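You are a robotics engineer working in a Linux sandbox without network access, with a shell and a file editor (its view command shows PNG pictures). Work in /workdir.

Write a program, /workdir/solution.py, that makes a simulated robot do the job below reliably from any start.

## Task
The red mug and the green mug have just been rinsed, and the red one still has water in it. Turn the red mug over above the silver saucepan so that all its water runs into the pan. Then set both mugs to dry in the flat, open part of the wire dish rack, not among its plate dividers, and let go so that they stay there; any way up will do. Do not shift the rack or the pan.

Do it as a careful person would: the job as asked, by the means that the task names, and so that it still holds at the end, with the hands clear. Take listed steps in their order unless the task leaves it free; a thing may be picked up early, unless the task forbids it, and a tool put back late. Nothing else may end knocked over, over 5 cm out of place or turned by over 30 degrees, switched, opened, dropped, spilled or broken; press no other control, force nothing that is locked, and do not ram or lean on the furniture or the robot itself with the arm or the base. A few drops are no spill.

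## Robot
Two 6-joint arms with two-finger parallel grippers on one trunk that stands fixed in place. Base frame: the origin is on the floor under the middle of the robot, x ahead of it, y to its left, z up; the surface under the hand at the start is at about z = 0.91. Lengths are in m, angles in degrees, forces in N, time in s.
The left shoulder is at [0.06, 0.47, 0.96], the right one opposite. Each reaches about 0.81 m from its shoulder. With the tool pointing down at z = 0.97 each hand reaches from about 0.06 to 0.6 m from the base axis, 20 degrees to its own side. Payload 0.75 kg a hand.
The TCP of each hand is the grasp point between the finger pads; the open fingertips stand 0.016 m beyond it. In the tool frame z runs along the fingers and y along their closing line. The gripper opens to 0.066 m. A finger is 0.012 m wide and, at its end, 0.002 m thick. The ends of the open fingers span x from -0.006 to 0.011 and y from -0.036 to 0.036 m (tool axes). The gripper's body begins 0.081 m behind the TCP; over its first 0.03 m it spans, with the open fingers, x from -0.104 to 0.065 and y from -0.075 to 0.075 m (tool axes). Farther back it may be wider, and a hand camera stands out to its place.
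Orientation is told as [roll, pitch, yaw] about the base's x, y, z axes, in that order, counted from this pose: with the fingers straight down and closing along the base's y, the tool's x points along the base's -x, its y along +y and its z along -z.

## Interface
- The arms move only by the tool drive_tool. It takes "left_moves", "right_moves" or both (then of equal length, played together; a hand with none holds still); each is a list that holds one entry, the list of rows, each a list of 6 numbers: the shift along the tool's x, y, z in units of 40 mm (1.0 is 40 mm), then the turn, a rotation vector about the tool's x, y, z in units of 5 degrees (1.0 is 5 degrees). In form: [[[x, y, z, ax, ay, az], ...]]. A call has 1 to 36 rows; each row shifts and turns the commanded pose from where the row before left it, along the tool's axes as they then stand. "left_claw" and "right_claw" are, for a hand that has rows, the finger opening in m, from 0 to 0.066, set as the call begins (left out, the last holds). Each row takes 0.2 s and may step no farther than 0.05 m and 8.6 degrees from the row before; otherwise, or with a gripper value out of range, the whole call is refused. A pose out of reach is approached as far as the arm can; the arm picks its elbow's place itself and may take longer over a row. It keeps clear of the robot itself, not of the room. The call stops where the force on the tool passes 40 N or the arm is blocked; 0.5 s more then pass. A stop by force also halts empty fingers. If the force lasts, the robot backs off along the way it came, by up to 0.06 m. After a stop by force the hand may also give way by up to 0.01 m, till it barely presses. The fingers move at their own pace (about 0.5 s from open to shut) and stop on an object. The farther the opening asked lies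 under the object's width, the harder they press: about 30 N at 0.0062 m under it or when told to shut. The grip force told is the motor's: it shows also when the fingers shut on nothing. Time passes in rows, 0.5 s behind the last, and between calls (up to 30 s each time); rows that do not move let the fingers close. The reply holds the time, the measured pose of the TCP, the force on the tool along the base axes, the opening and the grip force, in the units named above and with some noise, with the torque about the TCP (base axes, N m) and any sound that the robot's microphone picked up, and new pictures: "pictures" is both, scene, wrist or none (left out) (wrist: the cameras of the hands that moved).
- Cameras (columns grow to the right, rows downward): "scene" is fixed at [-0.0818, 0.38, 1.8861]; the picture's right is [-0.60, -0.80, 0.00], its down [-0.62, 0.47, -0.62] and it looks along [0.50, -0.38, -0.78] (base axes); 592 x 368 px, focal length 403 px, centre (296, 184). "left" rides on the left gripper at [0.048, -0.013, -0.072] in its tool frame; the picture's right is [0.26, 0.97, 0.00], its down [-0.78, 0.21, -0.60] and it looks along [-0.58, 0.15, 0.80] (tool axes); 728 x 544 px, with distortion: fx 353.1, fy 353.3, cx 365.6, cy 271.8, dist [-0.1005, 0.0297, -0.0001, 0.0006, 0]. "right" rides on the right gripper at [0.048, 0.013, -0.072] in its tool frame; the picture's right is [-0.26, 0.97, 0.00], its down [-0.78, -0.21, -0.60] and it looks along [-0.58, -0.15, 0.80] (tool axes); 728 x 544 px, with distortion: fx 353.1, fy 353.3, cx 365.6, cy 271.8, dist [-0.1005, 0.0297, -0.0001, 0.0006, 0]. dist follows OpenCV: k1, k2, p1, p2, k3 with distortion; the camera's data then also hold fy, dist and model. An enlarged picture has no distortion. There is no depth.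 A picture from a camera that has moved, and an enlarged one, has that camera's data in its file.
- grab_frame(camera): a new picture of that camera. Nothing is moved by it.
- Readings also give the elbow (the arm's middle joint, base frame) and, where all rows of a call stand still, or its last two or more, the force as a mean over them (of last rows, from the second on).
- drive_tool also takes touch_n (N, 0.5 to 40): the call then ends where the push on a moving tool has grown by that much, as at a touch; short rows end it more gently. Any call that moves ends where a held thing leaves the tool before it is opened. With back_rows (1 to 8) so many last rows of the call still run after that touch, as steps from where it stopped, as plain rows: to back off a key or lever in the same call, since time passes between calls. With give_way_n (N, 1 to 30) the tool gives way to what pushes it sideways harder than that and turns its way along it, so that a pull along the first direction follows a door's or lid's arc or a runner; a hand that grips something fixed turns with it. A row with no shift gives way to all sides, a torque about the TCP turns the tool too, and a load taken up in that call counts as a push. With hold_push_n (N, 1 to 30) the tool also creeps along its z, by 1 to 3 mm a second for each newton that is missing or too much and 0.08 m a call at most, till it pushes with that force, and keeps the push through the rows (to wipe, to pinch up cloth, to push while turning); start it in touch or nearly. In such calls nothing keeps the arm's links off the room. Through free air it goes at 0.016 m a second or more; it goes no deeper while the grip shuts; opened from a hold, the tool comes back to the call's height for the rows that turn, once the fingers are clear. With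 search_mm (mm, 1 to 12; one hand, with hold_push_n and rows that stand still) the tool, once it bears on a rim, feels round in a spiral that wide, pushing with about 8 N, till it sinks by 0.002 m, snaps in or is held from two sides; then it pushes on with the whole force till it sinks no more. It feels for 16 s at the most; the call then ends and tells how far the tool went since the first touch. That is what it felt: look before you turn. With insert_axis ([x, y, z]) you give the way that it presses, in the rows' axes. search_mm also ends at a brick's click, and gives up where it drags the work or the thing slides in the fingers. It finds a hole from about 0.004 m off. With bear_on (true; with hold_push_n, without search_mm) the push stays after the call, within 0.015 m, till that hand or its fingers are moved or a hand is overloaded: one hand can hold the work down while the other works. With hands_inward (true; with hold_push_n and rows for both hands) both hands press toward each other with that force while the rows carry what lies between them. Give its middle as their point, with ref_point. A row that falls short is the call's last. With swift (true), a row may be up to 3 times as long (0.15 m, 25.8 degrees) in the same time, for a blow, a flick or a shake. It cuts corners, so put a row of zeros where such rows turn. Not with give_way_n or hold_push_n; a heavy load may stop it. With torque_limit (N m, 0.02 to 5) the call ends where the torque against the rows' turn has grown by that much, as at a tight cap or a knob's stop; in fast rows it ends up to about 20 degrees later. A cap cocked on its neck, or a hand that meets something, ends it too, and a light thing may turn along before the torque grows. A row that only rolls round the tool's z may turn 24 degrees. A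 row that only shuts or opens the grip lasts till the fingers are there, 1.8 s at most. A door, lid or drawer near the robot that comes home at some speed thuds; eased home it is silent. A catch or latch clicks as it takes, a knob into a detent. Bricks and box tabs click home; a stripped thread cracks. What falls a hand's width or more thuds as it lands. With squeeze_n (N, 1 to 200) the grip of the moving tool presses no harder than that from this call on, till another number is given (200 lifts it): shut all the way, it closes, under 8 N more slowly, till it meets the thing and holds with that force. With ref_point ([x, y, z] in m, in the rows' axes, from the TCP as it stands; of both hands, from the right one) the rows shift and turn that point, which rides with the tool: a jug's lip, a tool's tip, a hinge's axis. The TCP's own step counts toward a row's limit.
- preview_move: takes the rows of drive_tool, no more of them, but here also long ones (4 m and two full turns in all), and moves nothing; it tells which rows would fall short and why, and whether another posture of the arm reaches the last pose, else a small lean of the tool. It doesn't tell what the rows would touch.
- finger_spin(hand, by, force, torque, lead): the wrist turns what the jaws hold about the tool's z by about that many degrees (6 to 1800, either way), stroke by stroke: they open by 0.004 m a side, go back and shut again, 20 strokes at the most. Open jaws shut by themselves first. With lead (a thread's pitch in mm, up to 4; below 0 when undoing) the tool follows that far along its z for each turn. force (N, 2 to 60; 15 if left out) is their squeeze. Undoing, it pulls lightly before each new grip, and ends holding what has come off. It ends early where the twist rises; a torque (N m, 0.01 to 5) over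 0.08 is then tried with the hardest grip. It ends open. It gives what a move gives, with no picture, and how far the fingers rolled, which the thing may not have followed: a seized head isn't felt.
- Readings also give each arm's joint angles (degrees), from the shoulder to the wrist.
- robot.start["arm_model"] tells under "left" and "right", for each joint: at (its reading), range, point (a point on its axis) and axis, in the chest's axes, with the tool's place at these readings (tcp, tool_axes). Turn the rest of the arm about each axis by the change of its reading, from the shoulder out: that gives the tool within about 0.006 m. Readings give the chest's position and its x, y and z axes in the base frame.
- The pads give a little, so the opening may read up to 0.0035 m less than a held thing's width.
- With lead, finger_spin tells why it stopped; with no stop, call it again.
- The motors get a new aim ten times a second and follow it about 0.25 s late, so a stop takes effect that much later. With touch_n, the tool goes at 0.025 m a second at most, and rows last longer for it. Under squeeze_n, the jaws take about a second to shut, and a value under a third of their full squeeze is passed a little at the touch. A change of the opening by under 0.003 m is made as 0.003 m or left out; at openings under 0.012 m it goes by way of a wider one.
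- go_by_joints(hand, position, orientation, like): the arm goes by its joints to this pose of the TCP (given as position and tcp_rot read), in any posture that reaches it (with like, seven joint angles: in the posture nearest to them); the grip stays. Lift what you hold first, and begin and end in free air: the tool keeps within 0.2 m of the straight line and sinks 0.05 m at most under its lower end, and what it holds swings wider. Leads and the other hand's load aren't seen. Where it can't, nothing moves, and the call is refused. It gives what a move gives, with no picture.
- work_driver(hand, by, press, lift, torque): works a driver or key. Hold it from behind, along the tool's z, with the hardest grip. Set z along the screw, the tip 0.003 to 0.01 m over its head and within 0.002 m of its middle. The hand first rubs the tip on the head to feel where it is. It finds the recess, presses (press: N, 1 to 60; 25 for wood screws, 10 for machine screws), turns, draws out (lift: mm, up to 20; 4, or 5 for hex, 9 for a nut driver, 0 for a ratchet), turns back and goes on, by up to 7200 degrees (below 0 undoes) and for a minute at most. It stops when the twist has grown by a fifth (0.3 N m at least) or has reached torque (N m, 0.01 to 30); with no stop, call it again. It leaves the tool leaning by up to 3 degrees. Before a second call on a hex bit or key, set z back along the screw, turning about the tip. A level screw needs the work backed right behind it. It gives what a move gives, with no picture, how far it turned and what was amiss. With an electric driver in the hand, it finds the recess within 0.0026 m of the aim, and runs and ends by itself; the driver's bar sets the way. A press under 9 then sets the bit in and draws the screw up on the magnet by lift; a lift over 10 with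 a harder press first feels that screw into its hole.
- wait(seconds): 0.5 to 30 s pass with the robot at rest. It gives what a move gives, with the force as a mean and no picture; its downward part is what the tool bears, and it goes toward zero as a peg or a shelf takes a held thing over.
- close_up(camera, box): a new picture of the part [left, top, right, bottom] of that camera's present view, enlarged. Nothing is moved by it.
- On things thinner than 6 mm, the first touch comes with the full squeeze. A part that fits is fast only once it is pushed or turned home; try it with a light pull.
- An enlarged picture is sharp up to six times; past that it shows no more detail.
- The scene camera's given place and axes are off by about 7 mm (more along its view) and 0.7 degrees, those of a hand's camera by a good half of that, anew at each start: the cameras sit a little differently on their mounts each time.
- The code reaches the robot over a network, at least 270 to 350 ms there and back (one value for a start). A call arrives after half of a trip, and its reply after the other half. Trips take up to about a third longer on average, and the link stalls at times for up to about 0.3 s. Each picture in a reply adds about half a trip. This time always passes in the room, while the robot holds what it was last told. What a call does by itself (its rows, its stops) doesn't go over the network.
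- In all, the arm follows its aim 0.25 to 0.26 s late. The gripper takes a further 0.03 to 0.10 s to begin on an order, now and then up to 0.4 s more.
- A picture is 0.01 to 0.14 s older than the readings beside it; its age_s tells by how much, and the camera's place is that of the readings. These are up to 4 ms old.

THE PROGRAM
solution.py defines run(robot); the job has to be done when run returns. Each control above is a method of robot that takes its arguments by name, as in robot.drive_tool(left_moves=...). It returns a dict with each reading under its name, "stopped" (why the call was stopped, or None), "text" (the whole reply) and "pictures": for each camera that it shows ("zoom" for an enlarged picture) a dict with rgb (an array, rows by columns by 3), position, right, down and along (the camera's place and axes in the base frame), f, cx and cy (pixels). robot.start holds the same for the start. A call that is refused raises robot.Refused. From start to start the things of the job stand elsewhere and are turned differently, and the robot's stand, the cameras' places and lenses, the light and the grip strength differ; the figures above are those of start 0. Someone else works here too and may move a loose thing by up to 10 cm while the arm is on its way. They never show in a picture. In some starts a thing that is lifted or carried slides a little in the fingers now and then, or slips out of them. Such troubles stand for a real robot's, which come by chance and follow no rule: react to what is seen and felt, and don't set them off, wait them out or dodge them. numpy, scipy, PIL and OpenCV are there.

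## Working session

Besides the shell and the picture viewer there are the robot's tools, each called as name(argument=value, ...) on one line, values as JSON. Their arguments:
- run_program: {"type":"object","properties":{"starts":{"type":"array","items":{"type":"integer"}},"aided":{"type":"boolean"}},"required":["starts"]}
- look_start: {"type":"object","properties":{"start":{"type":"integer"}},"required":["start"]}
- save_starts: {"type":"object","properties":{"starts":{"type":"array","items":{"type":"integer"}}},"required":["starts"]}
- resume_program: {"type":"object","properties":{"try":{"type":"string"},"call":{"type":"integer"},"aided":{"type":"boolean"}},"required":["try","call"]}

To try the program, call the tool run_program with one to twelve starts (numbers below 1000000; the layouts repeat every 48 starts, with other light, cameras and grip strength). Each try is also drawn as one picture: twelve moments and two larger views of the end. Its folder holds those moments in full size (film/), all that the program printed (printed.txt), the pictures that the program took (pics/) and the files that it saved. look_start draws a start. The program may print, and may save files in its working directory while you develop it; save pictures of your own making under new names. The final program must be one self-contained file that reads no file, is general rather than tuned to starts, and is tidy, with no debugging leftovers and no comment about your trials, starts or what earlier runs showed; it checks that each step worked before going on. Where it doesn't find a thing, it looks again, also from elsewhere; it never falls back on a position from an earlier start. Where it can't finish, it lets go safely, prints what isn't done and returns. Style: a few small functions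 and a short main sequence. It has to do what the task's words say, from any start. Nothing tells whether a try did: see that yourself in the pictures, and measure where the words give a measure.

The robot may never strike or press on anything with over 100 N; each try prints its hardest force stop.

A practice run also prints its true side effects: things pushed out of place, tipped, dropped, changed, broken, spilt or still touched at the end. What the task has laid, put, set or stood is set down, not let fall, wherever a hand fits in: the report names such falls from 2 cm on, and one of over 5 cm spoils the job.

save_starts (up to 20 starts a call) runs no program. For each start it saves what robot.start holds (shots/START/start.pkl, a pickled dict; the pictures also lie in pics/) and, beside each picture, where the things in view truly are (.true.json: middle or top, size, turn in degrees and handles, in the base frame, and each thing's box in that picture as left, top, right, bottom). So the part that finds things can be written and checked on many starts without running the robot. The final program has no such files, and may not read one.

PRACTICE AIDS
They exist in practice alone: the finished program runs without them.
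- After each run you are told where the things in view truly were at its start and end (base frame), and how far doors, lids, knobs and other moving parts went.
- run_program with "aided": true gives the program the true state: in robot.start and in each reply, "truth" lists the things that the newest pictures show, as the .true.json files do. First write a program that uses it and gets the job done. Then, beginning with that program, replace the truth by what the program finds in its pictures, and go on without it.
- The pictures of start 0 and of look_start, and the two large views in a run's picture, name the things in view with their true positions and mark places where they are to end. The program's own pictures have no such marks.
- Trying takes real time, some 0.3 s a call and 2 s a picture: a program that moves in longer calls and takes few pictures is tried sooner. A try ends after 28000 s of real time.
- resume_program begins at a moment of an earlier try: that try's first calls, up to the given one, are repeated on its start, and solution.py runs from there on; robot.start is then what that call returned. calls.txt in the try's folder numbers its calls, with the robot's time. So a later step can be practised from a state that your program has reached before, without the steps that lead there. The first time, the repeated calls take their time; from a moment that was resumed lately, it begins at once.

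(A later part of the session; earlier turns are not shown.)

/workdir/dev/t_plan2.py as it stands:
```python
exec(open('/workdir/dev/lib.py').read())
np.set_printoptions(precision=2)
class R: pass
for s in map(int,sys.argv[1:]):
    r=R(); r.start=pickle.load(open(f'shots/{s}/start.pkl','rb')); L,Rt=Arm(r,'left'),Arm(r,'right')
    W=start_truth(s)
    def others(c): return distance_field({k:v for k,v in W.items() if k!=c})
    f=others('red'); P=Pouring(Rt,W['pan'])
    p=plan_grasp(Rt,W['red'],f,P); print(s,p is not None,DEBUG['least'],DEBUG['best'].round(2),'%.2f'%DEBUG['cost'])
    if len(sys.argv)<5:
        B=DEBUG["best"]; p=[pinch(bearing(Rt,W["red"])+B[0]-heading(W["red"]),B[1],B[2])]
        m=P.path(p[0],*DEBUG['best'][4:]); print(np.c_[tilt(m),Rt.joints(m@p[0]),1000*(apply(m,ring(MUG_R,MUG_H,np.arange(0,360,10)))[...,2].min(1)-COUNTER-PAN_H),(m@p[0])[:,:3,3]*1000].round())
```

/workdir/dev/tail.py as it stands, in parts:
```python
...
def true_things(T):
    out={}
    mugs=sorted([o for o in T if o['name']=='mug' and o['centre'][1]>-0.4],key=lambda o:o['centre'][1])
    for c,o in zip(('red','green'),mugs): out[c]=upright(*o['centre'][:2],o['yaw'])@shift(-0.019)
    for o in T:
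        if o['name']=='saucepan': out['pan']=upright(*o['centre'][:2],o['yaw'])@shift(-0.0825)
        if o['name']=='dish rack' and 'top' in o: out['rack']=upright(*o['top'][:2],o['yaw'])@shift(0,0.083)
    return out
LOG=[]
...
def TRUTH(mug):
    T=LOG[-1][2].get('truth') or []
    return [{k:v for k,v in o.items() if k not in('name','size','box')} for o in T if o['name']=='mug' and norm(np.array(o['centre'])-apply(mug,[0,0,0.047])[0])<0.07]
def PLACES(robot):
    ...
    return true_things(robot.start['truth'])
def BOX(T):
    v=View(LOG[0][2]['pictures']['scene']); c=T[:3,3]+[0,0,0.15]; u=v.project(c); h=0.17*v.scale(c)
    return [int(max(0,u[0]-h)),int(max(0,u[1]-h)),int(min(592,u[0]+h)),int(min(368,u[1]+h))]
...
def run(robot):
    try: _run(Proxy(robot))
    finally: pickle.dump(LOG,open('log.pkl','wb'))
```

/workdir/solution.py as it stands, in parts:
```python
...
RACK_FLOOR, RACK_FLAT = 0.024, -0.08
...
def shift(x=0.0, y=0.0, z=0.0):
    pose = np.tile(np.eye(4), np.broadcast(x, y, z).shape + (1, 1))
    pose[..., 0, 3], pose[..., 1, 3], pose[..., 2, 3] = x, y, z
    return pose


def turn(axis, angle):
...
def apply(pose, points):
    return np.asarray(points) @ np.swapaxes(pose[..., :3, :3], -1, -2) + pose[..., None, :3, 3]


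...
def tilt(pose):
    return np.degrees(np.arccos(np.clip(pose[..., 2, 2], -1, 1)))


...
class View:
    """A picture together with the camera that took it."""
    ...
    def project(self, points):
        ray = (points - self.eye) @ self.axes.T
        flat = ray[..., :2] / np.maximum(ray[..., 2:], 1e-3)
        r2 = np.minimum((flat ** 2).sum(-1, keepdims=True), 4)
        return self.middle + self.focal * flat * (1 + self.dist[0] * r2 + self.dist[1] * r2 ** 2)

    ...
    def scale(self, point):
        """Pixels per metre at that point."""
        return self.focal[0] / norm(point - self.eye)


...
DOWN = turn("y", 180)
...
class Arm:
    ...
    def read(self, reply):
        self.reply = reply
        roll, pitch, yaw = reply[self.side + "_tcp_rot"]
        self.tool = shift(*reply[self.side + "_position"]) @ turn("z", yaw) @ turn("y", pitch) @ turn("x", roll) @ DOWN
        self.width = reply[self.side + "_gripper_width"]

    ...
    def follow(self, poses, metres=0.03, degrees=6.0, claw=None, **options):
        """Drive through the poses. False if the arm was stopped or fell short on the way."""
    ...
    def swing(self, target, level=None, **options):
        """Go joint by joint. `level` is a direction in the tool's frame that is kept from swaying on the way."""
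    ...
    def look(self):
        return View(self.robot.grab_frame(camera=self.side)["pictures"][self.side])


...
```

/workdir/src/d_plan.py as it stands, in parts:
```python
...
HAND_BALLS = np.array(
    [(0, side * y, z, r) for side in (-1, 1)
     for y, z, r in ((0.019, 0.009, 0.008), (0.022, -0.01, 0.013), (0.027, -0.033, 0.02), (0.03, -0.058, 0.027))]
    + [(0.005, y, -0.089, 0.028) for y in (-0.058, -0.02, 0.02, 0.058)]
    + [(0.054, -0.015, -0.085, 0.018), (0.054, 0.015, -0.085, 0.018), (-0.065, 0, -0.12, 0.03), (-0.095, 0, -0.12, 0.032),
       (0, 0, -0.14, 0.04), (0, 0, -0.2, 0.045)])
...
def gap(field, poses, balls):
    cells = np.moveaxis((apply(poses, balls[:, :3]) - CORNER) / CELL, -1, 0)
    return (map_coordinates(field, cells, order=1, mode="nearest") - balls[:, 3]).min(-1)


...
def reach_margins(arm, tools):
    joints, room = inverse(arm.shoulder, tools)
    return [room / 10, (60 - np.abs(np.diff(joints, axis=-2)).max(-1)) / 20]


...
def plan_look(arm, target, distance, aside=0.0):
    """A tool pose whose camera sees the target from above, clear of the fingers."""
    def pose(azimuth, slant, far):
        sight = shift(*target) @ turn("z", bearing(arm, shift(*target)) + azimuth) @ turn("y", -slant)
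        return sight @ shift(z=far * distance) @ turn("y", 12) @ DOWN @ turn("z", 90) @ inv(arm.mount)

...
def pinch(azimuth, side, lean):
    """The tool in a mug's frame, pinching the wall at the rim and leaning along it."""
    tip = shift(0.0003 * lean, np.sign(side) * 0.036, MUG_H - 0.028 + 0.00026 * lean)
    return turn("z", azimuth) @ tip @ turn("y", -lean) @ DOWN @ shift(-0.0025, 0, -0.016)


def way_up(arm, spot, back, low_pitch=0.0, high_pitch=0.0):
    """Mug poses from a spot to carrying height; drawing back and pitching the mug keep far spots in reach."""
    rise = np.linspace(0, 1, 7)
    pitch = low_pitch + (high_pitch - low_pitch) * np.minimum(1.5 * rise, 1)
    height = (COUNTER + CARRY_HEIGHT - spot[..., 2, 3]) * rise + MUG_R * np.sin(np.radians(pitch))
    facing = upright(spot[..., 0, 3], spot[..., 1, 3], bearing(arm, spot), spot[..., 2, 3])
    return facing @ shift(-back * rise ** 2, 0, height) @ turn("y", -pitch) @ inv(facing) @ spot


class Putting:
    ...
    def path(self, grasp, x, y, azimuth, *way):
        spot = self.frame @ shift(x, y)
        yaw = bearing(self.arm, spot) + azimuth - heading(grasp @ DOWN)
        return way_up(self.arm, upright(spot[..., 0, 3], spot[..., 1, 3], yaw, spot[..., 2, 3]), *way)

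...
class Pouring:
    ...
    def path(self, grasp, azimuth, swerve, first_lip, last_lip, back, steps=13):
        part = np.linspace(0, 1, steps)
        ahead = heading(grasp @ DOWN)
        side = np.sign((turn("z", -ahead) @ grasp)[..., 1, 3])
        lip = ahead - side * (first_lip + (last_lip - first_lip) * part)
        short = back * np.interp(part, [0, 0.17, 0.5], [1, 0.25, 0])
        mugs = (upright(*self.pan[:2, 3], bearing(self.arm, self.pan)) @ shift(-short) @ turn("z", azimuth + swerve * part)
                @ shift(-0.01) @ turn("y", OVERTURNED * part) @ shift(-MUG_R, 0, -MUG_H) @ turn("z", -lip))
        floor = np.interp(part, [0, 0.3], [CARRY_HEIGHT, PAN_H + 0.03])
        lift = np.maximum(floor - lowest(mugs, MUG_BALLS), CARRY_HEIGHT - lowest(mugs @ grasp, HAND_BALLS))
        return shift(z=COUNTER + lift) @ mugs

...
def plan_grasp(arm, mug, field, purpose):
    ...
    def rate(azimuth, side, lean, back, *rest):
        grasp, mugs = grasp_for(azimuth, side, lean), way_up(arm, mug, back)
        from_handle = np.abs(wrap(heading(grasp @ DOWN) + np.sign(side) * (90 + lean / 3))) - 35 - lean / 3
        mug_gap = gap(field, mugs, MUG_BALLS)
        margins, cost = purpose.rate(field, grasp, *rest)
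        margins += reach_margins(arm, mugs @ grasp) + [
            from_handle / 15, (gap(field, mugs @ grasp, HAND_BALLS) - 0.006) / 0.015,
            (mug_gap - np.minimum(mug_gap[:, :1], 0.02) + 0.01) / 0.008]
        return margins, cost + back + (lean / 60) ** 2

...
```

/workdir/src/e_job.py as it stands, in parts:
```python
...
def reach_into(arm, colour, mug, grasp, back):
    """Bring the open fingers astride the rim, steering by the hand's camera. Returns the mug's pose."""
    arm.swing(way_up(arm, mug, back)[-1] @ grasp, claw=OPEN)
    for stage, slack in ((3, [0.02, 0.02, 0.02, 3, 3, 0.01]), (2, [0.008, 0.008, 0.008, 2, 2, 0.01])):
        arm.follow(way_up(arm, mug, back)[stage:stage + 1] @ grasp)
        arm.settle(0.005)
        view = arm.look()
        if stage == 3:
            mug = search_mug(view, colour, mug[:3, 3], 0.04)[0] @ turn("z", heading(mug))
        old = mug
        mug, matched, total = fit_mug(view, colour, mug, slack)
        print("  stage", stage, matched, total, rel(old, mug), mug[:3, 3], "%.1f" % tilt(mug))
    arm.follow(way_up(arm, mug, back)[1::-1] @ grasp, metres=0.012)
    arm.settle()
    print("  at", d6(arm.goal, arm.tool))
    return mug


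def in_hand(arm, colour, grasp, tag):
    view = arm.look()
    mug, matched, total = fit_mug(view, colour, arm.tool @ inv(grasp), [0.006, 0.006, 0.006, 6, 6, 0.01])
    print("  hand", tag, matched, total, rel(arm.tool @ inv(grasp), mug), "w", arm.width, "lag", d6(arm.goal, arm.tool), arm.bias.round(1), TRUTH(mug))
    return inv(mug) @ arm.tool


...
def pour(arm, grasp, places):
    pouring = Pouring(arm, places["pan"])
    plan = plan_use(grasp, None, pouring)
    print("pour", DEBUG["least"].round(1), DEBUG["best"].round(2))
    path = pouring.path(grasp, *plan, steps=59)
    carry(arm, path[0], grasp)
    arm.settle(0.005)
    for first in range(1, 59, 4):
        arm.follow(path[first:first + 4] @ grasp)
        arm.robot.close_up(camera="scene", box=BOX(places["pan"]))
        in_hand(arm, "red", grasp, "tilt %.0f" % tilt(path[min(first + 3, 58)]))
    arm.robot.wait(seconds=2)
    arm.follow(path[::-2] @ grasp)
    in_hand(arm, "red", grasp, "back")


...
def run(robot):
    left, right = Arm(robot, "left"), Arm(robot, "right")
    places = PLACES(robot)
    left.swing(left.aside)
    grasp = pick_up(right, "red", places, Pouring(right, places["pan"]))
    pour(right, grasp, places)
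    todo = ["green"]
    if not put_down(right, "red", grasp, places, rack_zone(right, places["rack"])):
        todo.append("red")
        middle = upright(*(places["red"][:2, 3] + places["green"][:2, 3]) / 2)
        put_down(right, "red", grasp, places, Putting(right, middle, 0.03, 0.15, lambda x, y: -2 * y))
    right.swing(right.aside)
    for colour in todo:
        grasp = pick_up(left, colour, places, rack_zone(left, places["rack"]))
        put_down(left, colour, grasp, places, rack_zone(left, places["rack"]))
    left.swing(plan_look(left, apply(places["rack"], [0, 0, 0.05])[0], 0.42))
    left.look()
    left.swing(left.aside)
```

View /workdir/v/a.png

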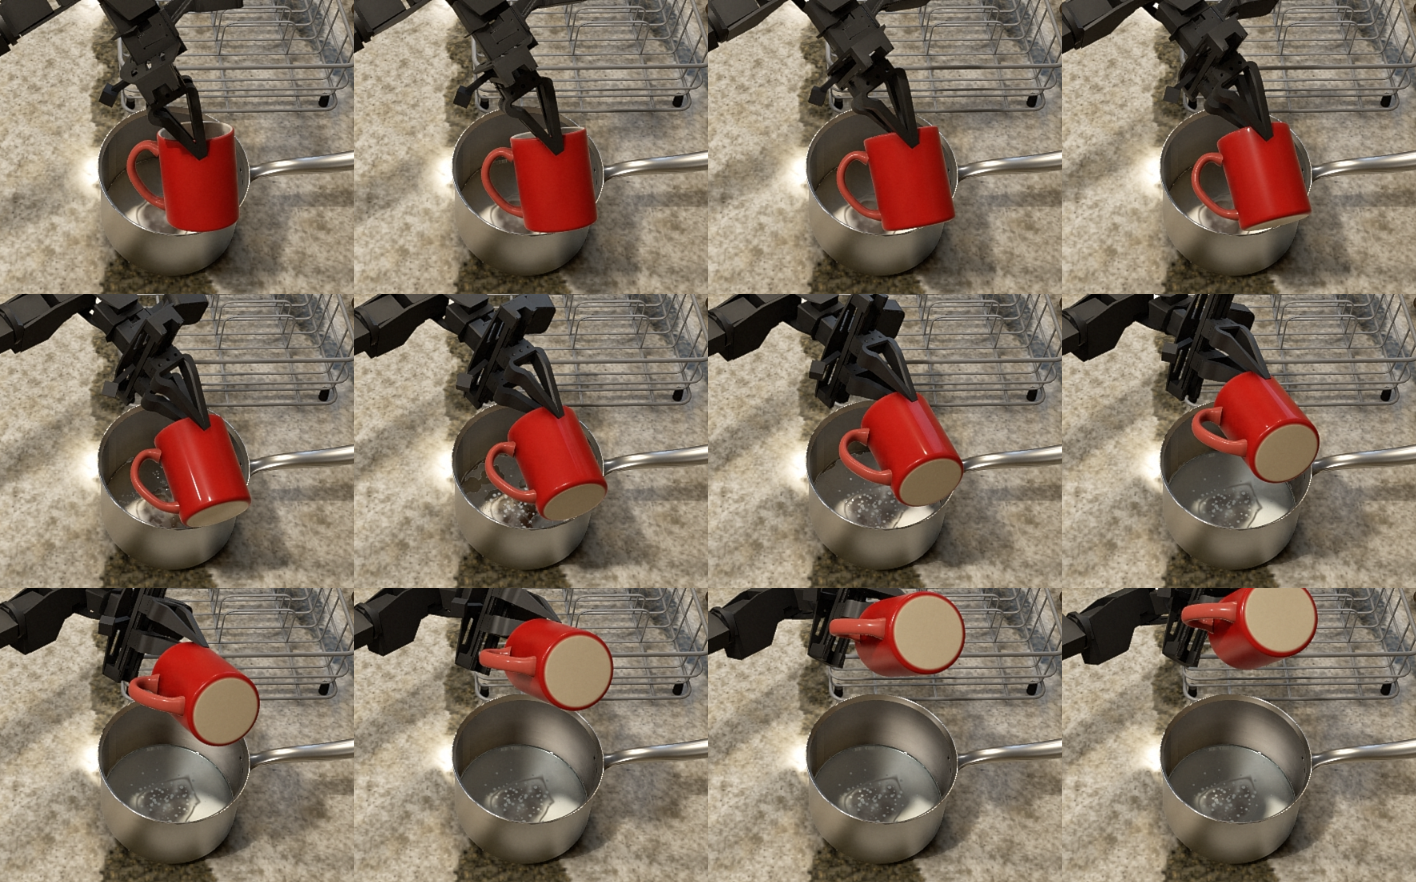

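View /workdir/v/b.png

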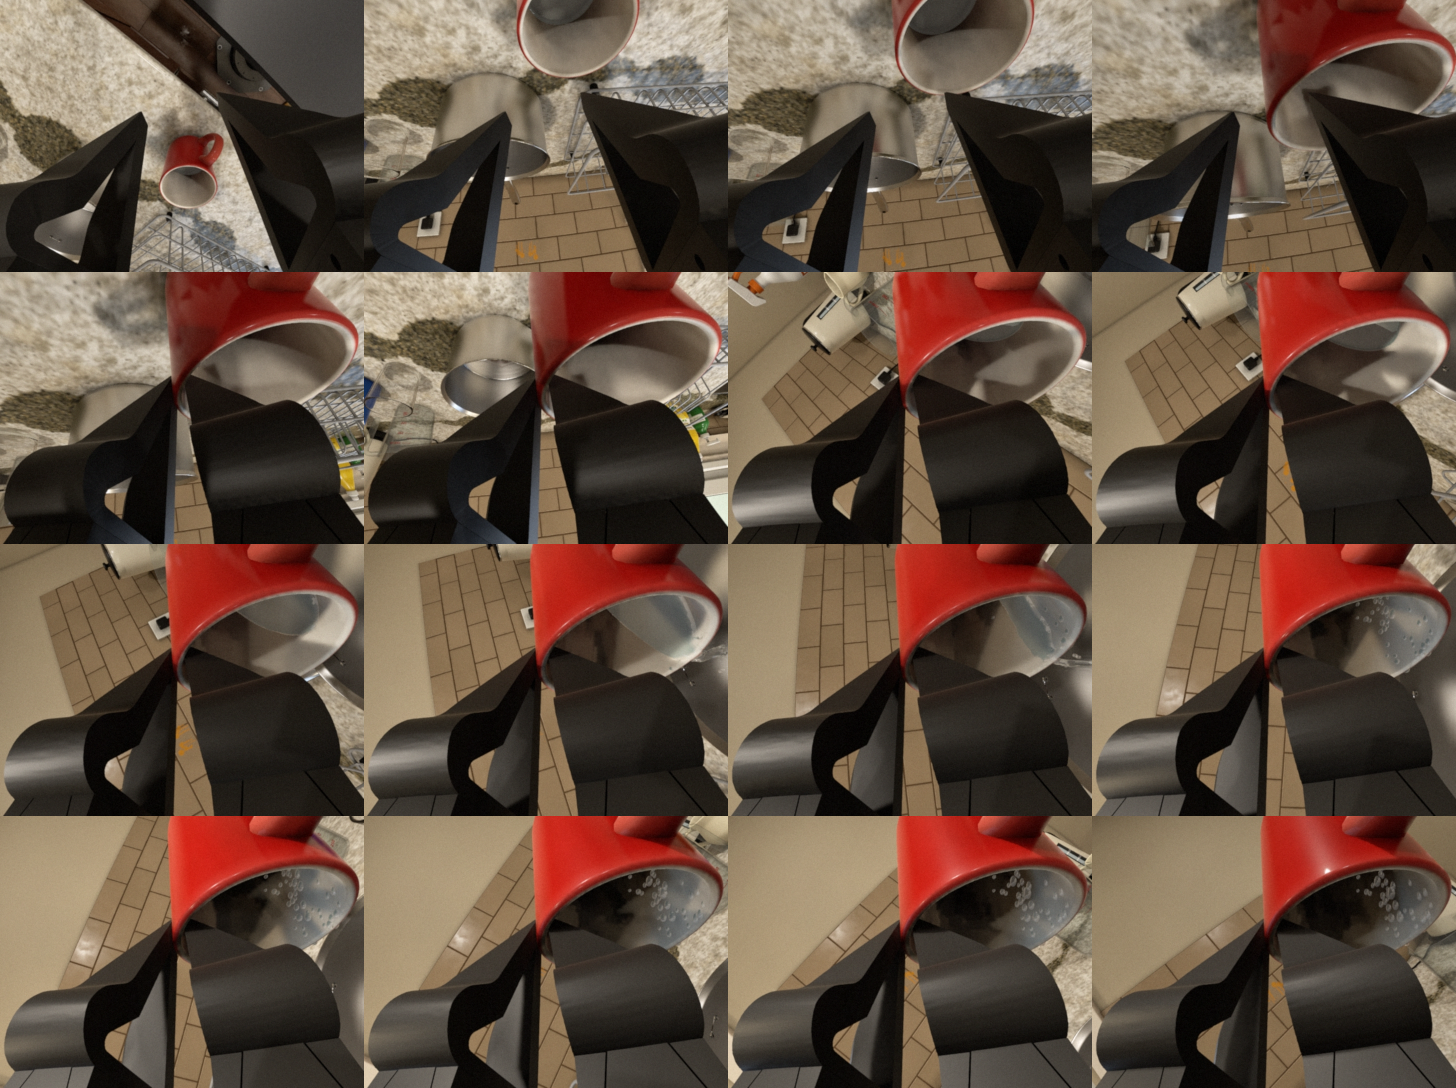

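```bash
cd /workdir; python3 - <<'E'
s=open('src/d_plan.py').read()
s=s.replace('turn("y", 12) @ DOWN','turn("y", -14) @ DOWN')
s=s.replace('''def way_up(''','''def way_in(mug, grasp):
    """Tool poses from a distance at which the camera sees the whole mug down to the pinch."""
    return shift(z=[0.03, 0.024, 0.012, 0]) @ mug @ grasp @ shift(z=[-0.065, -0.025, 0, 0])


def way_up(''')
s=s.replace('''        margins += reach_margins(arm, mugs @ grasp) + [
            from_handle / 15, (gap(field, mugs @ grasp, HAND_BALLS) - 0.006) / 0.015,''','''        tools = np.concatenate([way_in(mug, grasp), mugs @ grasp], 1)
        margins += reach_margins(arm, tools) + [
            from_handle / 15, (gap(field, tools, HAND_BALLS) - 0.006) / 0.015,''')
s=s.replace("np.interp(part, [0, 0.17, 0.5], [1, 0.25, 0])","np.interp(part, [0, 0.28, 0.55], [1, 0.2, 0])")
open('src/d_plan.py','w').write(s)
s=open('src/e_job.py').read()
s=s.replace('''    for stage, slack in ((3, [0.02, 0.02, 0.02, 3, 3, 0.01]), (2, [0.008, 0.008, 0.008, 2, 2, 0.01])):
        arm.follow(way_up(arm, mug, back)[stage:stage + 1] @ grasp)''','''    for stage, slack in enumerate(([0.02, 0.02, 0.02, 3, 3, 0.01], [0.008, 0.008, 0.008, 2, 2, 0.01])):
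        arm.follow([way_in(mug, grasp)[stage]])''')
s=s.replace("if stage == 3:","if stage == 0:")
s=s.replace("arm.follow(way_up(arm, mug, back)[1::-1] @ grasp, metres=0.012)","arm.follow(way_in(mug, grasp)[2:], metres=0.012)")
s=s.replace('''    for first in range(1, 59, 4):
        arm.follow(path[first:first + 4] @ grasp)
        arm.robot.close_up(camera="scene", box=BOX(places["pan"]))
        in_hand(arm, "red", grasp, "tilt %.0f" % tilt(path[min(first + 3, 58)]))
''','''    for first, last in ((1, 22), (22, 28), (28, 42), (42, 59)):
        arm.follow(path[first:last] @ grasp)
        in_hand(arm, "red", grasp, "tilt %.0f" % tilt(path[last - 1]))
''')
s=s.replace('''    left.swing(left.aside)
    grasp =''','''    SURVEY(robot, left, right, places)
    grasp =''')
s=s.replace('''    left.swing(plan_look(left, apply(places["rack"], [0, 0, 0.05])[0], 0.42))
    left.look()
    left.swing(left.aside)
''','''    left.swing(plan_look(left, apply(places["rack"], [0, RACK_FLAT, 0.05])[0], 0.33))
    left.look()
    left.swing(left.aside)
    robot.close_up(camera="scene", box=BOX(places["rack"], 0.25, 0.06))
''')
open('src/e_job.py','w').write(s)
s=open('dev/tail.py').read()
s=s.replace('''def BOX(T):
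    v=View(LOG[0][2]['pictures']['scene']); c=T[:3,3]+[0,0,0.15]; u=v.project(c); h=0.17*v.scale(c)''','''def SURVEY(robot,left,right,places):
    left.swing(left.aside); right.swing(right.aside)
    r=robot.grab_frame(camera='scene'); places.update(true_things(r['truth']))
    for n,h in (('red',0.08),('green',0.08),('pan',0.16),('rack',0.25)): robot.close_up(camera='scene',box=BOX(places[n],h,0.06))
    for arm in (left,right):
        arm.swing(plan_look(arm,apply(places['rack'],[0,RACK_FLAT/2,0.05])[0],0.36),claw=0.066); arm.look()
        if arm is left: arm.swing(arm.aside)
    right.swing(plan_look(right,apply(places['pan'],[0,0,0.1])[0],0.28)); right.look()
def BOX(T,half,z):
    v=View(LOG[0][2]['pictures']['scene']); c=T[:3,3]+[0,0,z]; u=v.project(c); h=half*v.scale(c)''')
s=s.replace("return [{k:v for k,v in o.items() if k not in('name','size','box')} for o","return [(o['centre'],o['yaw'],o['tilt']) for o")
s=s.replace("""    finally: pickle.dump(LOG,open('log.pkl','wb'))""","""    finally: pickle.dump(LOG,open('log.pkl','wb')); print('.'*1200)""")
open('dev/tail.py','w').write(s)
E
cat src/*.py dev/tail.py > solution.py; python3 dev/t_plan2.py 10 46 45 11 2 29 | cut -c1-150
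```

```text
10 True [1.31 2.25 1.59 3.34 0.67 2.6  2.5  4.97 7.66] [-18.24  -0.98  35.     0.12 118.84   5.49 150.    42.73   0.15] 1.63
46 True [ 1.62  2.27  1.59  2.51  2.51  2.69  1.92  6.97 14.1 ] [ -21.22    0.63   34.93    0.01 -113.26   -7.73  148.39   50.06    0.15] 1.51
45 True [1.65 2.38 1.54 2.05 2.24 2.67 2.95 5.65 8.03] [-52.23  -0.43  35.     0.06 107.63  11.58 144.73  40.78   0.11] 1.44
11 True [1.67 2.39 1.55 2.05 3.64 2.68 3.   4.09 8.67] [ 21.99  -0.26  32.44   0.   102.96  13.34 145.99  37.13   0.1 ] 1.31
2 True [1.91 2.46 1.5  2.51 2.37 2.69 3.17 6.64 9.72] [-44.98  -0.54  34.64   0.05  95.1   17.44 130.68  35.98   0.06] 1.31
29 True [ 1.87  2.41  1.58  2.94  3.01  2.62  3.11 11.58 14.8 ] [-62.72  -0.78  33.53   0.   102.2    7.77 137.91  44.9    0.09] 1.30
```

run_program(starts=[0,2,4,8,9,14,18,27,35,40,44,45], aided=true)

```text
start 0: the program ran to its end; ended at 270 s after 131 calls; force stops 0; side effects: none; picture: runs/009_start0/film.png
truly, at the start (base frame, m): mug middle [0.363, 0.128, 0.957], turned 138.0 degrees; saucepan middle [0.415, -0.15, 0.977], turned -179.0 degrees; dish rack top [0.537, 0.2, 0.934], turned -90.0 degrees; mug middle [0.322, 0.291, 0.957], turned -169.0 degrees; mug middle [0.56, -0.51, 0.957], turned -120.0 degrees; tumbler middle [0.55, -0.375, 0.956], turned -90.0 degrees; mug middle [0.38, -0.768, 0.957], turned -90.0 degrees; teapot lid middle [0.6, -0.724, 1.039], turned -90.0 degrees; crockery cupboard drawer middle [0.49, -0.545, 0.785], slid to 0.0 (shut 0.0, open 0.487); teapot middle [0.6, -0.72, 0.969], turned -90.0 degrees; measuring jug middle [0.71, -0.46, 0.982], turned -110.0 degrees
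truly, at the end (base frame, m): mug middle [0.542, 0.133, 0.981], turned -122.0 degrees; saucepan middle [0.415, -0.15, 0.977], turned -179.0 degrees; dish rack top [0.537, 0.2, 0.934], turned -90.0 degrees; mug middle [0.542, 0.286, 0.981], turned -111.0 degrees; mug middle [0.38, -0.768, 0.957], turned -90.0 degrees
truly, parts that move: crockery cupboard drawer slides from 0 (shut) to 487 (open) mm: 0 at the start, 0 to 0 on the way, 0 at the end; spray bottle trigger turns from 0 (shut) to 20 (open) degrees: -0 at the start, -0 to -0 on the way, -0 at the end; kettle lid turns from 0 (shut) to 82 (open) degrees: -0 at the start, -0 to -0 on the way, -0 at the end; kettle switch turns from 0 (shut) to 14 (open) degrees: 0 at the start, 0 to 0 on the way, 0 at the end
0.3  3.2  1.9  0.2  1. ] w 0.005 lag [ 0.8  0.7  1.6 -0.3 -0.3  0.3] [ 0.   0.1  0.5 -0.8 -0.6  0.5] [([0.318, 0.142, 0.958], 156.0, 1)]
  hand up 67 192 [-0.3  3.4  1.2 -0.1  1. ] w 0.005 lag [ 0.1 -0.5  2.2  0.3  0.1  0.4] [ 0.1  0.3 -0.7 -0.8  0.2 -0. ] [([0.313, 0.145, 1.103], 157.0, 1)]
put [2.2 1.7 2.  2.7] [ 0.05  0.01 22.76  0.01  0.   14.89]
  hand hover 68 192 [-0.8  4.9  1.7  0.3  0.8] w 0.005 lag [ 3.3 -2.5  2.1  0.3  1.1  0.8] [ 0.1  0.3 -0.7 -0.8  0.2 -0. ] [([0.522, 0.143, 1.114], -124.0, 13)]
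   down -0.015 [-0.2  1.8 11.6] [-1.1  4.  -5.9] [-24.5, 16.0, -13.2]
   down -0.009 [0.9 0.6 6.4] [-0.1  2.9 -5.1] [6.1, -2.8, 4.2]
   down -0.003 [1.4 0.1 2.7] [ 0.5  1.9 -2.2] [19.8, -12.3, 15.6]
   down 0.003 [1.3 0.2 2.6] [0.7 1.4 1.3] [19.6, -11.8, 18.8]
   down 0.009 [1.1 0.4 2.6] [0.8 1.  2. ] [20.7, -12.2, 17.4]
   down 0.015 [1.1 0.4 2.6] [1.1 0.4 2.6] [19.2, -11.8, 16.2]
   down 0.021 [0.9 0.9 2.5] [0.9 0.9 8.5] [-1.3, 0.2, 7.1]
  hand down 58 191 [-1.9  4.3  3.9 -2.4  0.4] w 0.005 lag [-2.8  1.1 -8.1  0.3 -1.2 -0.1] [ 0.  0. -0. -0.  0. -0.] [([0.541, 0.133, 0.982], -122.0, 0)]
  hand open 64 180 [-1.9  5.   8.8 -2.7 -0.5] w 0.03 lag [-1.4  1.2 -3.2 -0.  -0.5 -0.1] [ 0.  0. -0. -0.  0. -0.] [([0.542, 0.133, 0.981], -122.0, 0)]
  placed [0.548 0.152 0.934] -125.0
................................................................................................................................................................................................................................................................................................................................................................................................................................................................................................................................................................................................................................................................................................................................................................................................................................................................................................................................................................................................................................................................................................................................................................................................................................................

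start 2: the program ran to its end; ended at 294 s after 143 calls; force stops 0; side effects: none; picture: runs/009_start2/film.png
truly, at the start (base frame, m): mug middle [0.419, 0.01, 0.957], turned 171.0 degrees; saucepan middle [0.734, -0.233, 0.977], turned 16.0 degrees; dish rack top [0.637, 0.15, 0.934], turned -90.0 degrees; mug middle [0.41, 0.17, 0.957], turned -134.0 degrees; tumbler middle [0.65, -0.425, 0.956], turned -90.0 degrees; mug middle [0.66, -0.56, 0.957], turned -120.0 degrees; mug middle [0.48, -0.818, 0.957], turned -90.0 degrees
truly, at the end (base frame, m): mug middle [0.63, 0.09, 0.981], turned -97.0 degrees; saucepan middle [0.734, -0.233, 0.977], turned 16.0 degrees; dish rack top [0.637, 0.15, 0.934], turned -90.0 degrees; mug middle [0.646, 0.238, 0.981], turned -71.0 degrees; mug middle [0.48, -0.818, 0.957], turned -90.0 degrees
 0.075, 0.957], -162.0, 0)]
  hand shut 43 160 [ 0.7 -1.3  1.3 -1.1 -2.4] w 0.0046 lag [-0.1  0.4  1.4  0.  -0.1 -0.3] [ 0.1  0.3 -0.1 -0.9 -0.   0.2] [([0.416, 0.076, 0.959], -163.0, 1)]
  hand up 53 160 [ 0.9 -1.7  1.3 -0.8 -2.8] w 0.0046 lag [ 1.  -0.9  1.6  0.1  0.5  0.2] [ 0.6 -1.8 -3.8 -1.1  0.5  0.2] [([0.399, 0.092, 1.107], -164.0, 1)]
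put [1.3 1.1 1.8 2.7] [ 0.06 -0.01 28.88  0.    7.69 21.34]
  hand hover 45 157 [ 0.9 -2.4  2.  -0.4 -3.4] w 0.0046 lag [-2.2  1.8  0.  -0.1 -0.3 -0.3] [ 0.3 -0.3 -1.7 -0.3 -0.1 -0.4] [([0.62, 0.092, 1.119], -110.0, 20)]
   down -0.015 [-0.2  1.6 15.9] [ -3.2   0.4 -12.7] [-16.3, 10.8, -7.0]
   down -0.009 [1.6 0.2 9.6] [ -1.6  -0.8 -13. ] [10.9, -8.1, 6.9]
   down -0.003 [2.1 0.3 4.8] [-0.5 -0.4 -8.4] [23.3, -16.0, 15.3]
   down 0.003 [1.9 0.8 4.6] [ 0.1  0.4 -2.2] [-0.2, 1.0, 5.4]
   down 0.009 [1.9 0.8 4.6] [1.  0.6 1.2] [5.4, -1.7, 8.0]
   down 0.015 [1.  1.8 4.5] [1.  1.8 4.5] [-21.3, 17.2, -5.9]
  hand down 45 160 [ 0.2 -1.5  1.8 -1.9 -2.9] w 0.0046 lag [-3.6  1.5 -3.1 -0.3 -0.8 -0.2] [ 0. -0. -0. -0. -0. -0.] [([0.628, 0.086, 0.987], -109.0, 8)]
  hand open 52 163 [ 4.6  5.5 -3.4  1.9  3.7] w 0.0295 lag [-4.7  1.4 -3.5 -0.2 -0.9 -0. ] [ 0. -0. -0. -0. -0. -0.] [([0.632, 0.084, 0.981], -104.0, 0)]
  placed [0.633 0.094 0.934] -111.0
................................................................................................................................................................................................................................................................................................................................................................................................................................................................................................................................................................................................................................................................................................................................................................................................................................................................................................................................................................................................................................................................................................................................................................................................................................................

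start 4: the program ran to its end; ended at 288 s after 147 calls; force stops 0; side effects: none; picture: runs/009_start4/film.png
truly, at the start (base frame, m): mug middle [0.373, 0.019, 0.957], turned 33.0 degrees; saucepan middle [0.695, -0.169, 0.977], turned 1.0 degrees; dish rack top [0.733, 0.274, 0.934], turned 87.0 degrees; mug middle [0.403, 0.313, 0.957], turned 101.0 degrees; mug middle [0.43, -0.718, 0.957], turned -90.0 degrees; mug middle [0.61, -0.46, 0.957], turned -120.0 degrees; tumbler middle [0.6, -0.325, 0.956], turned -90.0 degrees; teapot lid middle [0.65, -0.674, 1.039], turned -90.0 degrees; dish rack middle [0.65, 0.278, 0.973], turned 87.0 degrees; teapot middle [0.65, -0.67, 0.969], turned -90.0 degrees; crockery cupboard drawer middle [0.54, -0.495, 0.785], slid to 0.0 (shut 0.0, open 0.487)
truly, at the end (base frame, m): mug middle [0.723, 0.249, 0.981], turned 34.0 degrees; saucepan middle [0.693, -0.169, 0.977], turned 0.0 degrees; dish rack top [0.733, 0.274, 0.934], turned 87.0 degrees; mug middle [0.7, 0.423, 0.981], turned 155.0 degrees; mug middle [0.43, -0.718, 0.957], turned -90.0 degrees
truly, parts that move: crockery cupboard drawer slides from 0 (shut) to 487 (open) mm: 0 at the start, 0 to 0 on the way, 0 at the end; spray bottle trigger turns from 0 (shut) to 20 (open) degrees: -0 at the start, -0 to -0 on the way, -0 at the end; kettle switch turns from 0 (shut) to 14 (open) degrees: 0 at the start, 0 to 0 on the way, 0 at the end; kettle lid turns from 0 (shut) to 82 (open) degrees: -0 at the start, -0 to -0 on the way, -0 at the end; soap dispenser pump slides from 0 (shut) to 13 (open) mm: -0 at the start, -0 to -0 on the way, -0 at the end
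1.5 -1.3 -0.9 -0.7 -0.2] [([0.367, 0.02, 1.122], 3.0, 11)]
put [1.6 1.7 1.5 2.7] [  0.03   0.01 -11.1    0.     5.06  18.51]
  hand hover 4 189 [ 3.   4.2 -2.5  1.   1.5] w 0.0064 lag [-0.1  2.6 -2.3 -0.  -0.2 -0.2] [ 0.3 -0.5 -1.1 -0.8 -0.6 -0.2] [([0.695, 0.255, 1.143], 21.0, 29)]
   down -0.015 [-0.6  0.5 16.9] [ -2.4   0.1 -10.3] [-34.9, 9.7, -14.5]
   down -0.009 [ 1.4  0.  16.1] [-0.6 -0.4 -5.1] [8.7, -2.3, 5.3]
   down -0.003 [ 1.7  0.5 -0.4] [  0.1   0.2 -12.6] [16.5, -4.4, 4.9]
   down 0.003 [ 1.7  1.8 -5.2] [  0.5   1.6 -11.3] [-1.4, 1.3, -1.3]
   down 0.009 [ 1.1  2.1 -6.3] [ 0.5  2.  -9.4] [-0.8, 0.9, 0.1]
   down 0.015 [ 0.9  2.2 -6.8] [ 0.9  2.2 -6.8] [-2.1, 1.6, -0.1]
   down 0.021 [  1.1   2.1 -11.6] [ 1.1  2.1 -5.6] [10.7, -2.0, 5.3]
   down 0.027 [  1.8   2.5 -15.1] [ 1.8  2.5 -3.1] [26.9, -7.0, 14.8]
   down 0.033 [  1.6   2.5 -15.2] [1.6 2.5 2.8] [24.6, -4.3, 15.8]
   down 0.039 [  1.2   2.5 -15.1] [1.2 2.5 8.9] [23.4, -3.1, 18.0]
  hand down 4 188 [ 3.1  5.3 -2.7  1.   2. ] w 0.006 lag [-5.5  2.9 -6.9 -0.4 -0.7 -0.7] [ 0. -0. -0. -0. -0. -0.] [([0.714, 0.251, 0.991], 23.0, 20)]
  hand open 8 192 [ 0.3 -2.1  2.5  0.4 -0.6] w 0.03 lag [-2.5 -0.1 -3.  -0.4 -0.3 -0.2] [ 0. -0. -0. -0. -0. -0.] [([0.716, 0.255, 0.99], 34.0, 17)]
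  placed [0.723 0.308 0.934] 45.0
................................................................................................................................................................................................................................................................................................................................................................................................................................................................................................................................................................................................................................................................................................................................................................................................................................................................................................................................................................................................................................................................................................................................................................................................................................................

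start 8: the program ran to its end; ended at 282 s after 140 calls; force stops 0; side effects: none; picture: runs/009_start8/film.png
truly, at the start (base frame, m): mug middle [0.367, 0.05, 0.957], turned -104.0 degrees; saucepan middle [0.742, -0.18, 0.977], turned -5.0 degrees; dish rack top [0.738, 0.2, 0.934], turned 95.0 degrees; mug middle [0.392, 0.27, 0.957], turned 121.0 degrees; tumbler middle [0.6, -0.425, 0.956], turned -90.0 degrees; mug middle [0.61, -0.56, 0.957], turned -120.0 degrees; mug middle [0.43, -0.818, 0.957], turned -90.0 degrees
truly, at the end (base frame, m): mug middle [0.74, 0.224, 0.981], turned -43.0 degrees; saucepan middle [0.742, -0.18, 0.977], turned -5.0 degrees; dish rack top [0.738, 0.2, 0.934], turned 95.0 degrees; mug middle [0.682, 0.344, 0.981], turned 163.0 degrees; mug middle [0.43, -0.818, 0.957], turned -90.0 degrees
truly, parts that move: crockery cupboard drawer slides from 0 (shut) to 487 (open) mm: 0 at the start, 0 to 0 on the way, 0 at the end; soap dispenser pump slides from 0 (shut) to 13 (open) mm: -0 at the start, -0 to -0 on the way, -0 at the end
 w 0.0059 lag [ 0.1  0.2  0.  -0.1 -0.3  0. ] [-0.2 -0.   0.3 -0.6 -0.3  0. ] [([0.361, 0.108, 0.957], -93.0, 0)]
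  hand up 72 193 [ 1.6  0.5  0.8 -0.5 -1.9] w 0.0059 lag [-1.   1.4 -0.8  0.  -0.2  0.2] [ 0.5 -1.6 -2.2 -1.1 -0.   0.8] [([0.361, 0.108, 1.113], -93.0, 0)]
put [1.6 1.4 1.4 2.8] [ 0.04  0.01 -5.71  0.04  9.37 15.81]
  hand hover 70 193 [ 1.4  0.   0.4 -0.5 -0.9] w 0.0059 lag [-1.2  3.  -2.2  0.  -0.1 -0.2] [ 0.2 -0.6 -1.2 -0.3 -0.4  0.2] [([0.697, 0.244, 1.125], -39.0, 14)]
   down -0.015 [ 2.1  1.5 17.6] [ 0.7  0.5 -9.9] [-28.9, 10.9, -10.9]
   down -0.009 [3.3 1.2 6.4] [  1.8   0.2 -15.1] [13.3, -4.3, 3.7]
   down -0.003 [3.1 0.2 0.3] [  1.8  -0.5 -12.1] [17.2, -8.6, 7.2]
   down 0.003 [1.9 0.  0.3] [ 1.  -0.4 -6. ] [23.8, -10.0, 11.3]
   down 0.009 [ 1.1 -0.9 -0.1] [ 0.6 -1.1 -3.3] [-4.5, 1.3, 0.6]
   down 0.015 [ 1.  -0.9 -0.1] [ 1.  -0.9 -0.1] [-0.8, -0.7, 4.0]
   down 0.021 [ 0.5 -1.2 -0.3] [ 0.5 -1.2  5.7] [-22.4, 9.0, -3.2]
  hand down 63 192 [ 2.1  0.1  1.   0.2 -2. ] w 0.0059 lag [-4.6 -0.8 -3.4 -0.  -0.5  0.4] [ 0. -0. -0. -0. -0.  0.] [([0.737, 0.227, 0.988], -40.0, 8)]
  hand open 68 191 [12.8  3.  -5.1  6.8  0.4] w 0.0297 lag [-4.9 -0.9 -5.1 -0.1 -0.3  0.3] [ 0. -0. -0. -0. -0.  0.] [([0.74, 0.224, 0.981], -43.0, 0)]
  placed [0.727 0.235 0.934] -35.0
................................................................................................................................................................................................................................................................................................................................................................................................................................................................................................................................................................................................................................................................................................................................................................................................................................................................................................................................................................................................................................................................................................................................................................................................................................................

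start 9: the program ran to its end; ended at 262 s after 124 calls; force stops 0; side effects: none; picture: runs/009_start9/film.png
truly, at the start (base frame, m): mug middle [0.382, 0.001, 0.957], turned -166.0 degrees; saucepan middle [0.547, -0.223, 0.977], turned -2.0 degrees; dish rack top [0.587, 0.2, 0.934], turned -90.0 degrees; mug middle [0.408, 0.319, 0.957], turned 79.0 degrees; mug middle [0.43, -0.768, 0.957], turned -90.0 degrees; mug middle [0.61, -0.51, 0.957], turned -120.0 degrees; tumbler middle [0.6, -0.375, 0.956], turned -90.0 degrees; teapot lid middle [0.65, -0.724, 1.039], turned -90.0 degrees; crockery cupboard drawer middle [0.54, -0.545, 0.785], slid to 0.0 (shut 0.0, open 0.487)
truly, at the end (base frame, m): mug middle [0.545, 0.242, 0.981], turned -138.0 degrees; saucepan middle [0.547, -0.223, 0.977], turned -2.0 degrees; dish rack top [0.562, 0.2, 0.934], turned -90.0 degrees; mug middle [0.597, 0.342, 0.981], turned 117.0 degrees; mug middle [0.43, -0.768, 0.957], turned -90.0 degrees
truly, parts that move: crockery cupboard drawer slides from 0 (shut) to 487 (open) mm: 0 at the start, 0 to 0 on the way, 0 at the end
 w 0.0424 lag [ 0.  -0.2 -0.8 -0.  -0.3 -0.1] [ 0.3 -0.4  0.3 -0.2 -0.5  0. ] [([0.38, 0.123, 0.957], -156.0, 0)]
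  hand shut 10 175 [ 1.3  0.  -0.2  0.6 -0. ] w 0.0051 lag [-0.6  1.5  0.3 -0.4 -0.2  0.1] [ 0.3 -0.4  0.3 -0.2 -0.5  0. ] []
  hand up 11 175 [0.9 0.2 0.3 0.5 0.1] w 0.0051 lag [ 0.8 -0.9  3.  -0.2  0.6  0.3] [ 0.3 -0.7 -0.4 -0.4 -0.5  0.5] []
put [2.3 1.6 2.  2.7] [ 0.02  0.   46.65  0.01  0.04 14.54]
  hand hover 9 172 [ 1.5  0.  -0.6  0.6 -0.1] w 0.0051 lag [ 3.7 -0.2  0.3  0.   0.6  0.7] [ 0.3 -0.7 -0.4 -0.4 -0.5  0.5] []
   down -0.015 [-4.8 -4.1 11.3] [ 1.5  2.6 -4.9] [-27.3, 19.8, -15.7]
   down -0.009 [-4.4 -6.7  5.5] [ 2.  -0.  -4.6] [11.6, -6.6, 7.2]
   down -0.003 [-4.1 -7.8  3.2] [ 0.7 -2.8 -0.6] [21.9, -15.7, 19.5]
   down 0.003 [-4.1 -8.1  3.1] [-0.9 -4.8  2.5] [16.6, -13.3, 18.6]
   down 0.009 [-3.9 -8.1  3. ] [-2.3 -6.4  2.7] [6.4, -8.0, 12.3]
   down 0.015 [-3.  -6.1  3.3] [-3.  -6.1  3.3] [-28.0, 15.0, -8.8]
   down 0.021 [-1.3 -5.5  3.3] [-1.3 -5.5  9.3] [18.2, -15.0, 22.8]
  hand down 5 176 [ 1.3  1.  -0.8  0.4  0.4] w 0.0049 lag [-0.5 -4.8 -9.7  0.7 -0.5  0.2] [-0. -0.  0. -0. -0.  0.] []
  hand open 6 184 [-5.4 -4.5  1.5 -2.2 -1.8] w 0.03 lag [ -0.5  -4.5 -10.3   0.7  -0.5   0.2] [-0. -0.  0. -0. -0.  0.] []
  placed [0.59  0.183 0.934] -117.0
................................................................................................................................................................................................................................................................................................................................................................................................................................................................................................................................................................................................................................................................................................................................................................................................................................................................................................................................................................................................................................................................................................................................................................................................................................................

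start 14: the program ran to its end; ended at 290 s after 148 calls; force stops 0; side effects: spilled 48 ml or g; red mug was dropped, not set down; something was spilt; picture: runs/009_start14/film.png
truly, at the start (base frame, m): mug middle [0.381, -0.042, 0.957], turned -36.0 degrees; saucepan middle [0.462, -0.236, 0.977], turned 173.0 degrees; dish rack top [0.755, 0.188, 0.934], turned 85.0 degrees; mug middle [0.346, 0.198, 0.957], turned -17.0 degrees; tumbler middle [0.6, -0.475, 0.956], turned -90.0 degrees; mug middle [0.61, -0.61, 0.957], turned -120.0 degrees
truly, at the end (base frame, m): mug middle [0.231, -0.5, 0.031], turned 118.0 degrees; saucepan middle [0.462, -0.236, 0.977], turned 173.0 degrees; dish rack top [0.755, 0.188, 0.934], turned 85.0 degrees; mug middle [0.328, 0.188, 0.957], turned -14.0 degrees; mug middle [0.43, -0.868, 0.957], turned -90.0 degrees
truly, parts that move: soap dispenser pump slides from 0 (shut) to 13 (open) mm: -0 at the start, -0 to -0 on the way, -0 at the end; dishwasher start button slides from 0 (shut) to 2 (open) mm: -0 at the start, -0 to -0 on the way, -0 at the end
0.2 -1.5  0.5  0.2 -1.3 -0.1] []
   down -0.015 [ 0.5 -1.1 15.7] [ 0.1 -1.9 -1.2] [-26.4, 9.4, -6.8]
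   down -0.009 [ 2.4 -1.5 -2. ] [  2.1  -2.3 -12.8] [21.8, -7.6, 6.7]
   down -0.003 [  2.9  -1.7 -21.7] [  2.8  -2.3 -26. ] [34.7, -13.0, 5.4]
   down 0.003 [  3.   -1.9 -25.2] [  2.9  -2.3 -26.1] [17.5, -6.0, 7.1]
   down 0.009 [  3.   -1.7 -26.7] [  3.   -1.9 -27.1] [-12.4, 4.3, -2.6]
   down 0.015 [  1.5  -3.3 -26.9] [  1.5  -3.3 -26.9] [-26.8, 8.2, -8.2]
   down 0.021 [  2.8  -3.2 -30.5] [  2.8  -3.2 -24.5] [31.3, -11.7, 11.9]
   down 0.027 [  3.8  -3.8 -31.1] [  3.8  -3.8 -19.1] [29.9, -11.3, 12.8]
   down 0.033 [  3.9  -3.8 -30.7] [  3.9  -3.8 -12.7] [31.8, -11.9, 15.7]
   down 0.039 [  4.   -3.7 -30.4] [ 4.  -3.7 -6.4] [27.1, -10.2, 18.1]
   down 0.045 [  4.3  -3.4 -29.6] [ 4.3 -3.4  0.4] [31.6, -11.6, 20.4]
   down 0.051 [  4.4  -3.3 -29.2] [ 4.4 -3.3  6.8] [29.9, -11.3, 22.8]
  hand down 2 194 [ 5.  -0.6  2.8  2.8 -0.5] w 0.0 lag [-8.7 -0.2 -0.7  0.1 -1.3 -0.5] [-0. -0.  0.  0. -0. -0.] []
STOP left None ['left hand out of reach, approached as far as the arm can: row 1 (row 1: the arm is stretched; short by 0.0 m and 4.0 degrees)']
  hand open 6 191 [ 3.  -1.9 -0.   1.3 -0.9] w 0.03 lag [ 0.  0.  0.  0.  0. -0.] [0. 0. 0. 0. 0. 0.] []
  placed [0.748 0.234 0.934] -38.0
................................................................................................................................................................................................................................................................................................................................................................................................................................................................................................................................................................................................................................................................................................................................................................................................................................................................................................................................................................................................................................................................................................................................................................................................................................................

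start 18: the program ran to its end; ended at 282 s after 136 calls; force stops 0; side effects: none; picture: runs/009_start18/film.png
truly, at the start (base frame, m): mug middle [0.401, 0.042, 0.957], turned -46.0 degrees; saucepan middle [0.684, -0.167, 0.977], turned -7.0 degrees; dish rack top [0.739, 0.233, 0.934], turned 89.0 degrees; mug middle [0.336, 0.277, 0.957], turned -60.0 degrees; mug middle [0.43, -0.768, 0.957], turned -90.0 degrees; mug middle [0.61, -0.51, 0.957], turned -120.0 degrees; tumbler middle [0.6, -0.375, 0.956], turned -90.0 degrees; teapot lid middle [0.65, -0.724, 1.039], turned -90.0 degrees; crockery cupboard drawer middle [0.54, -0.545, 0.785], slid to 0.0 (shut 0.0, open 0.487)
truly, at the end (base frame, m): mug middle [0.749, 0.254, 0.981], turned 3.0 degrees; saucepan middle [0.684, -0.167, 0.977], turned -7.0 degrees; mug middle [0.741, 0.347, 0.981], turned -19.0 degrees; mug middle [0.43, -0.768, 0.957], turned -90.0 degrees
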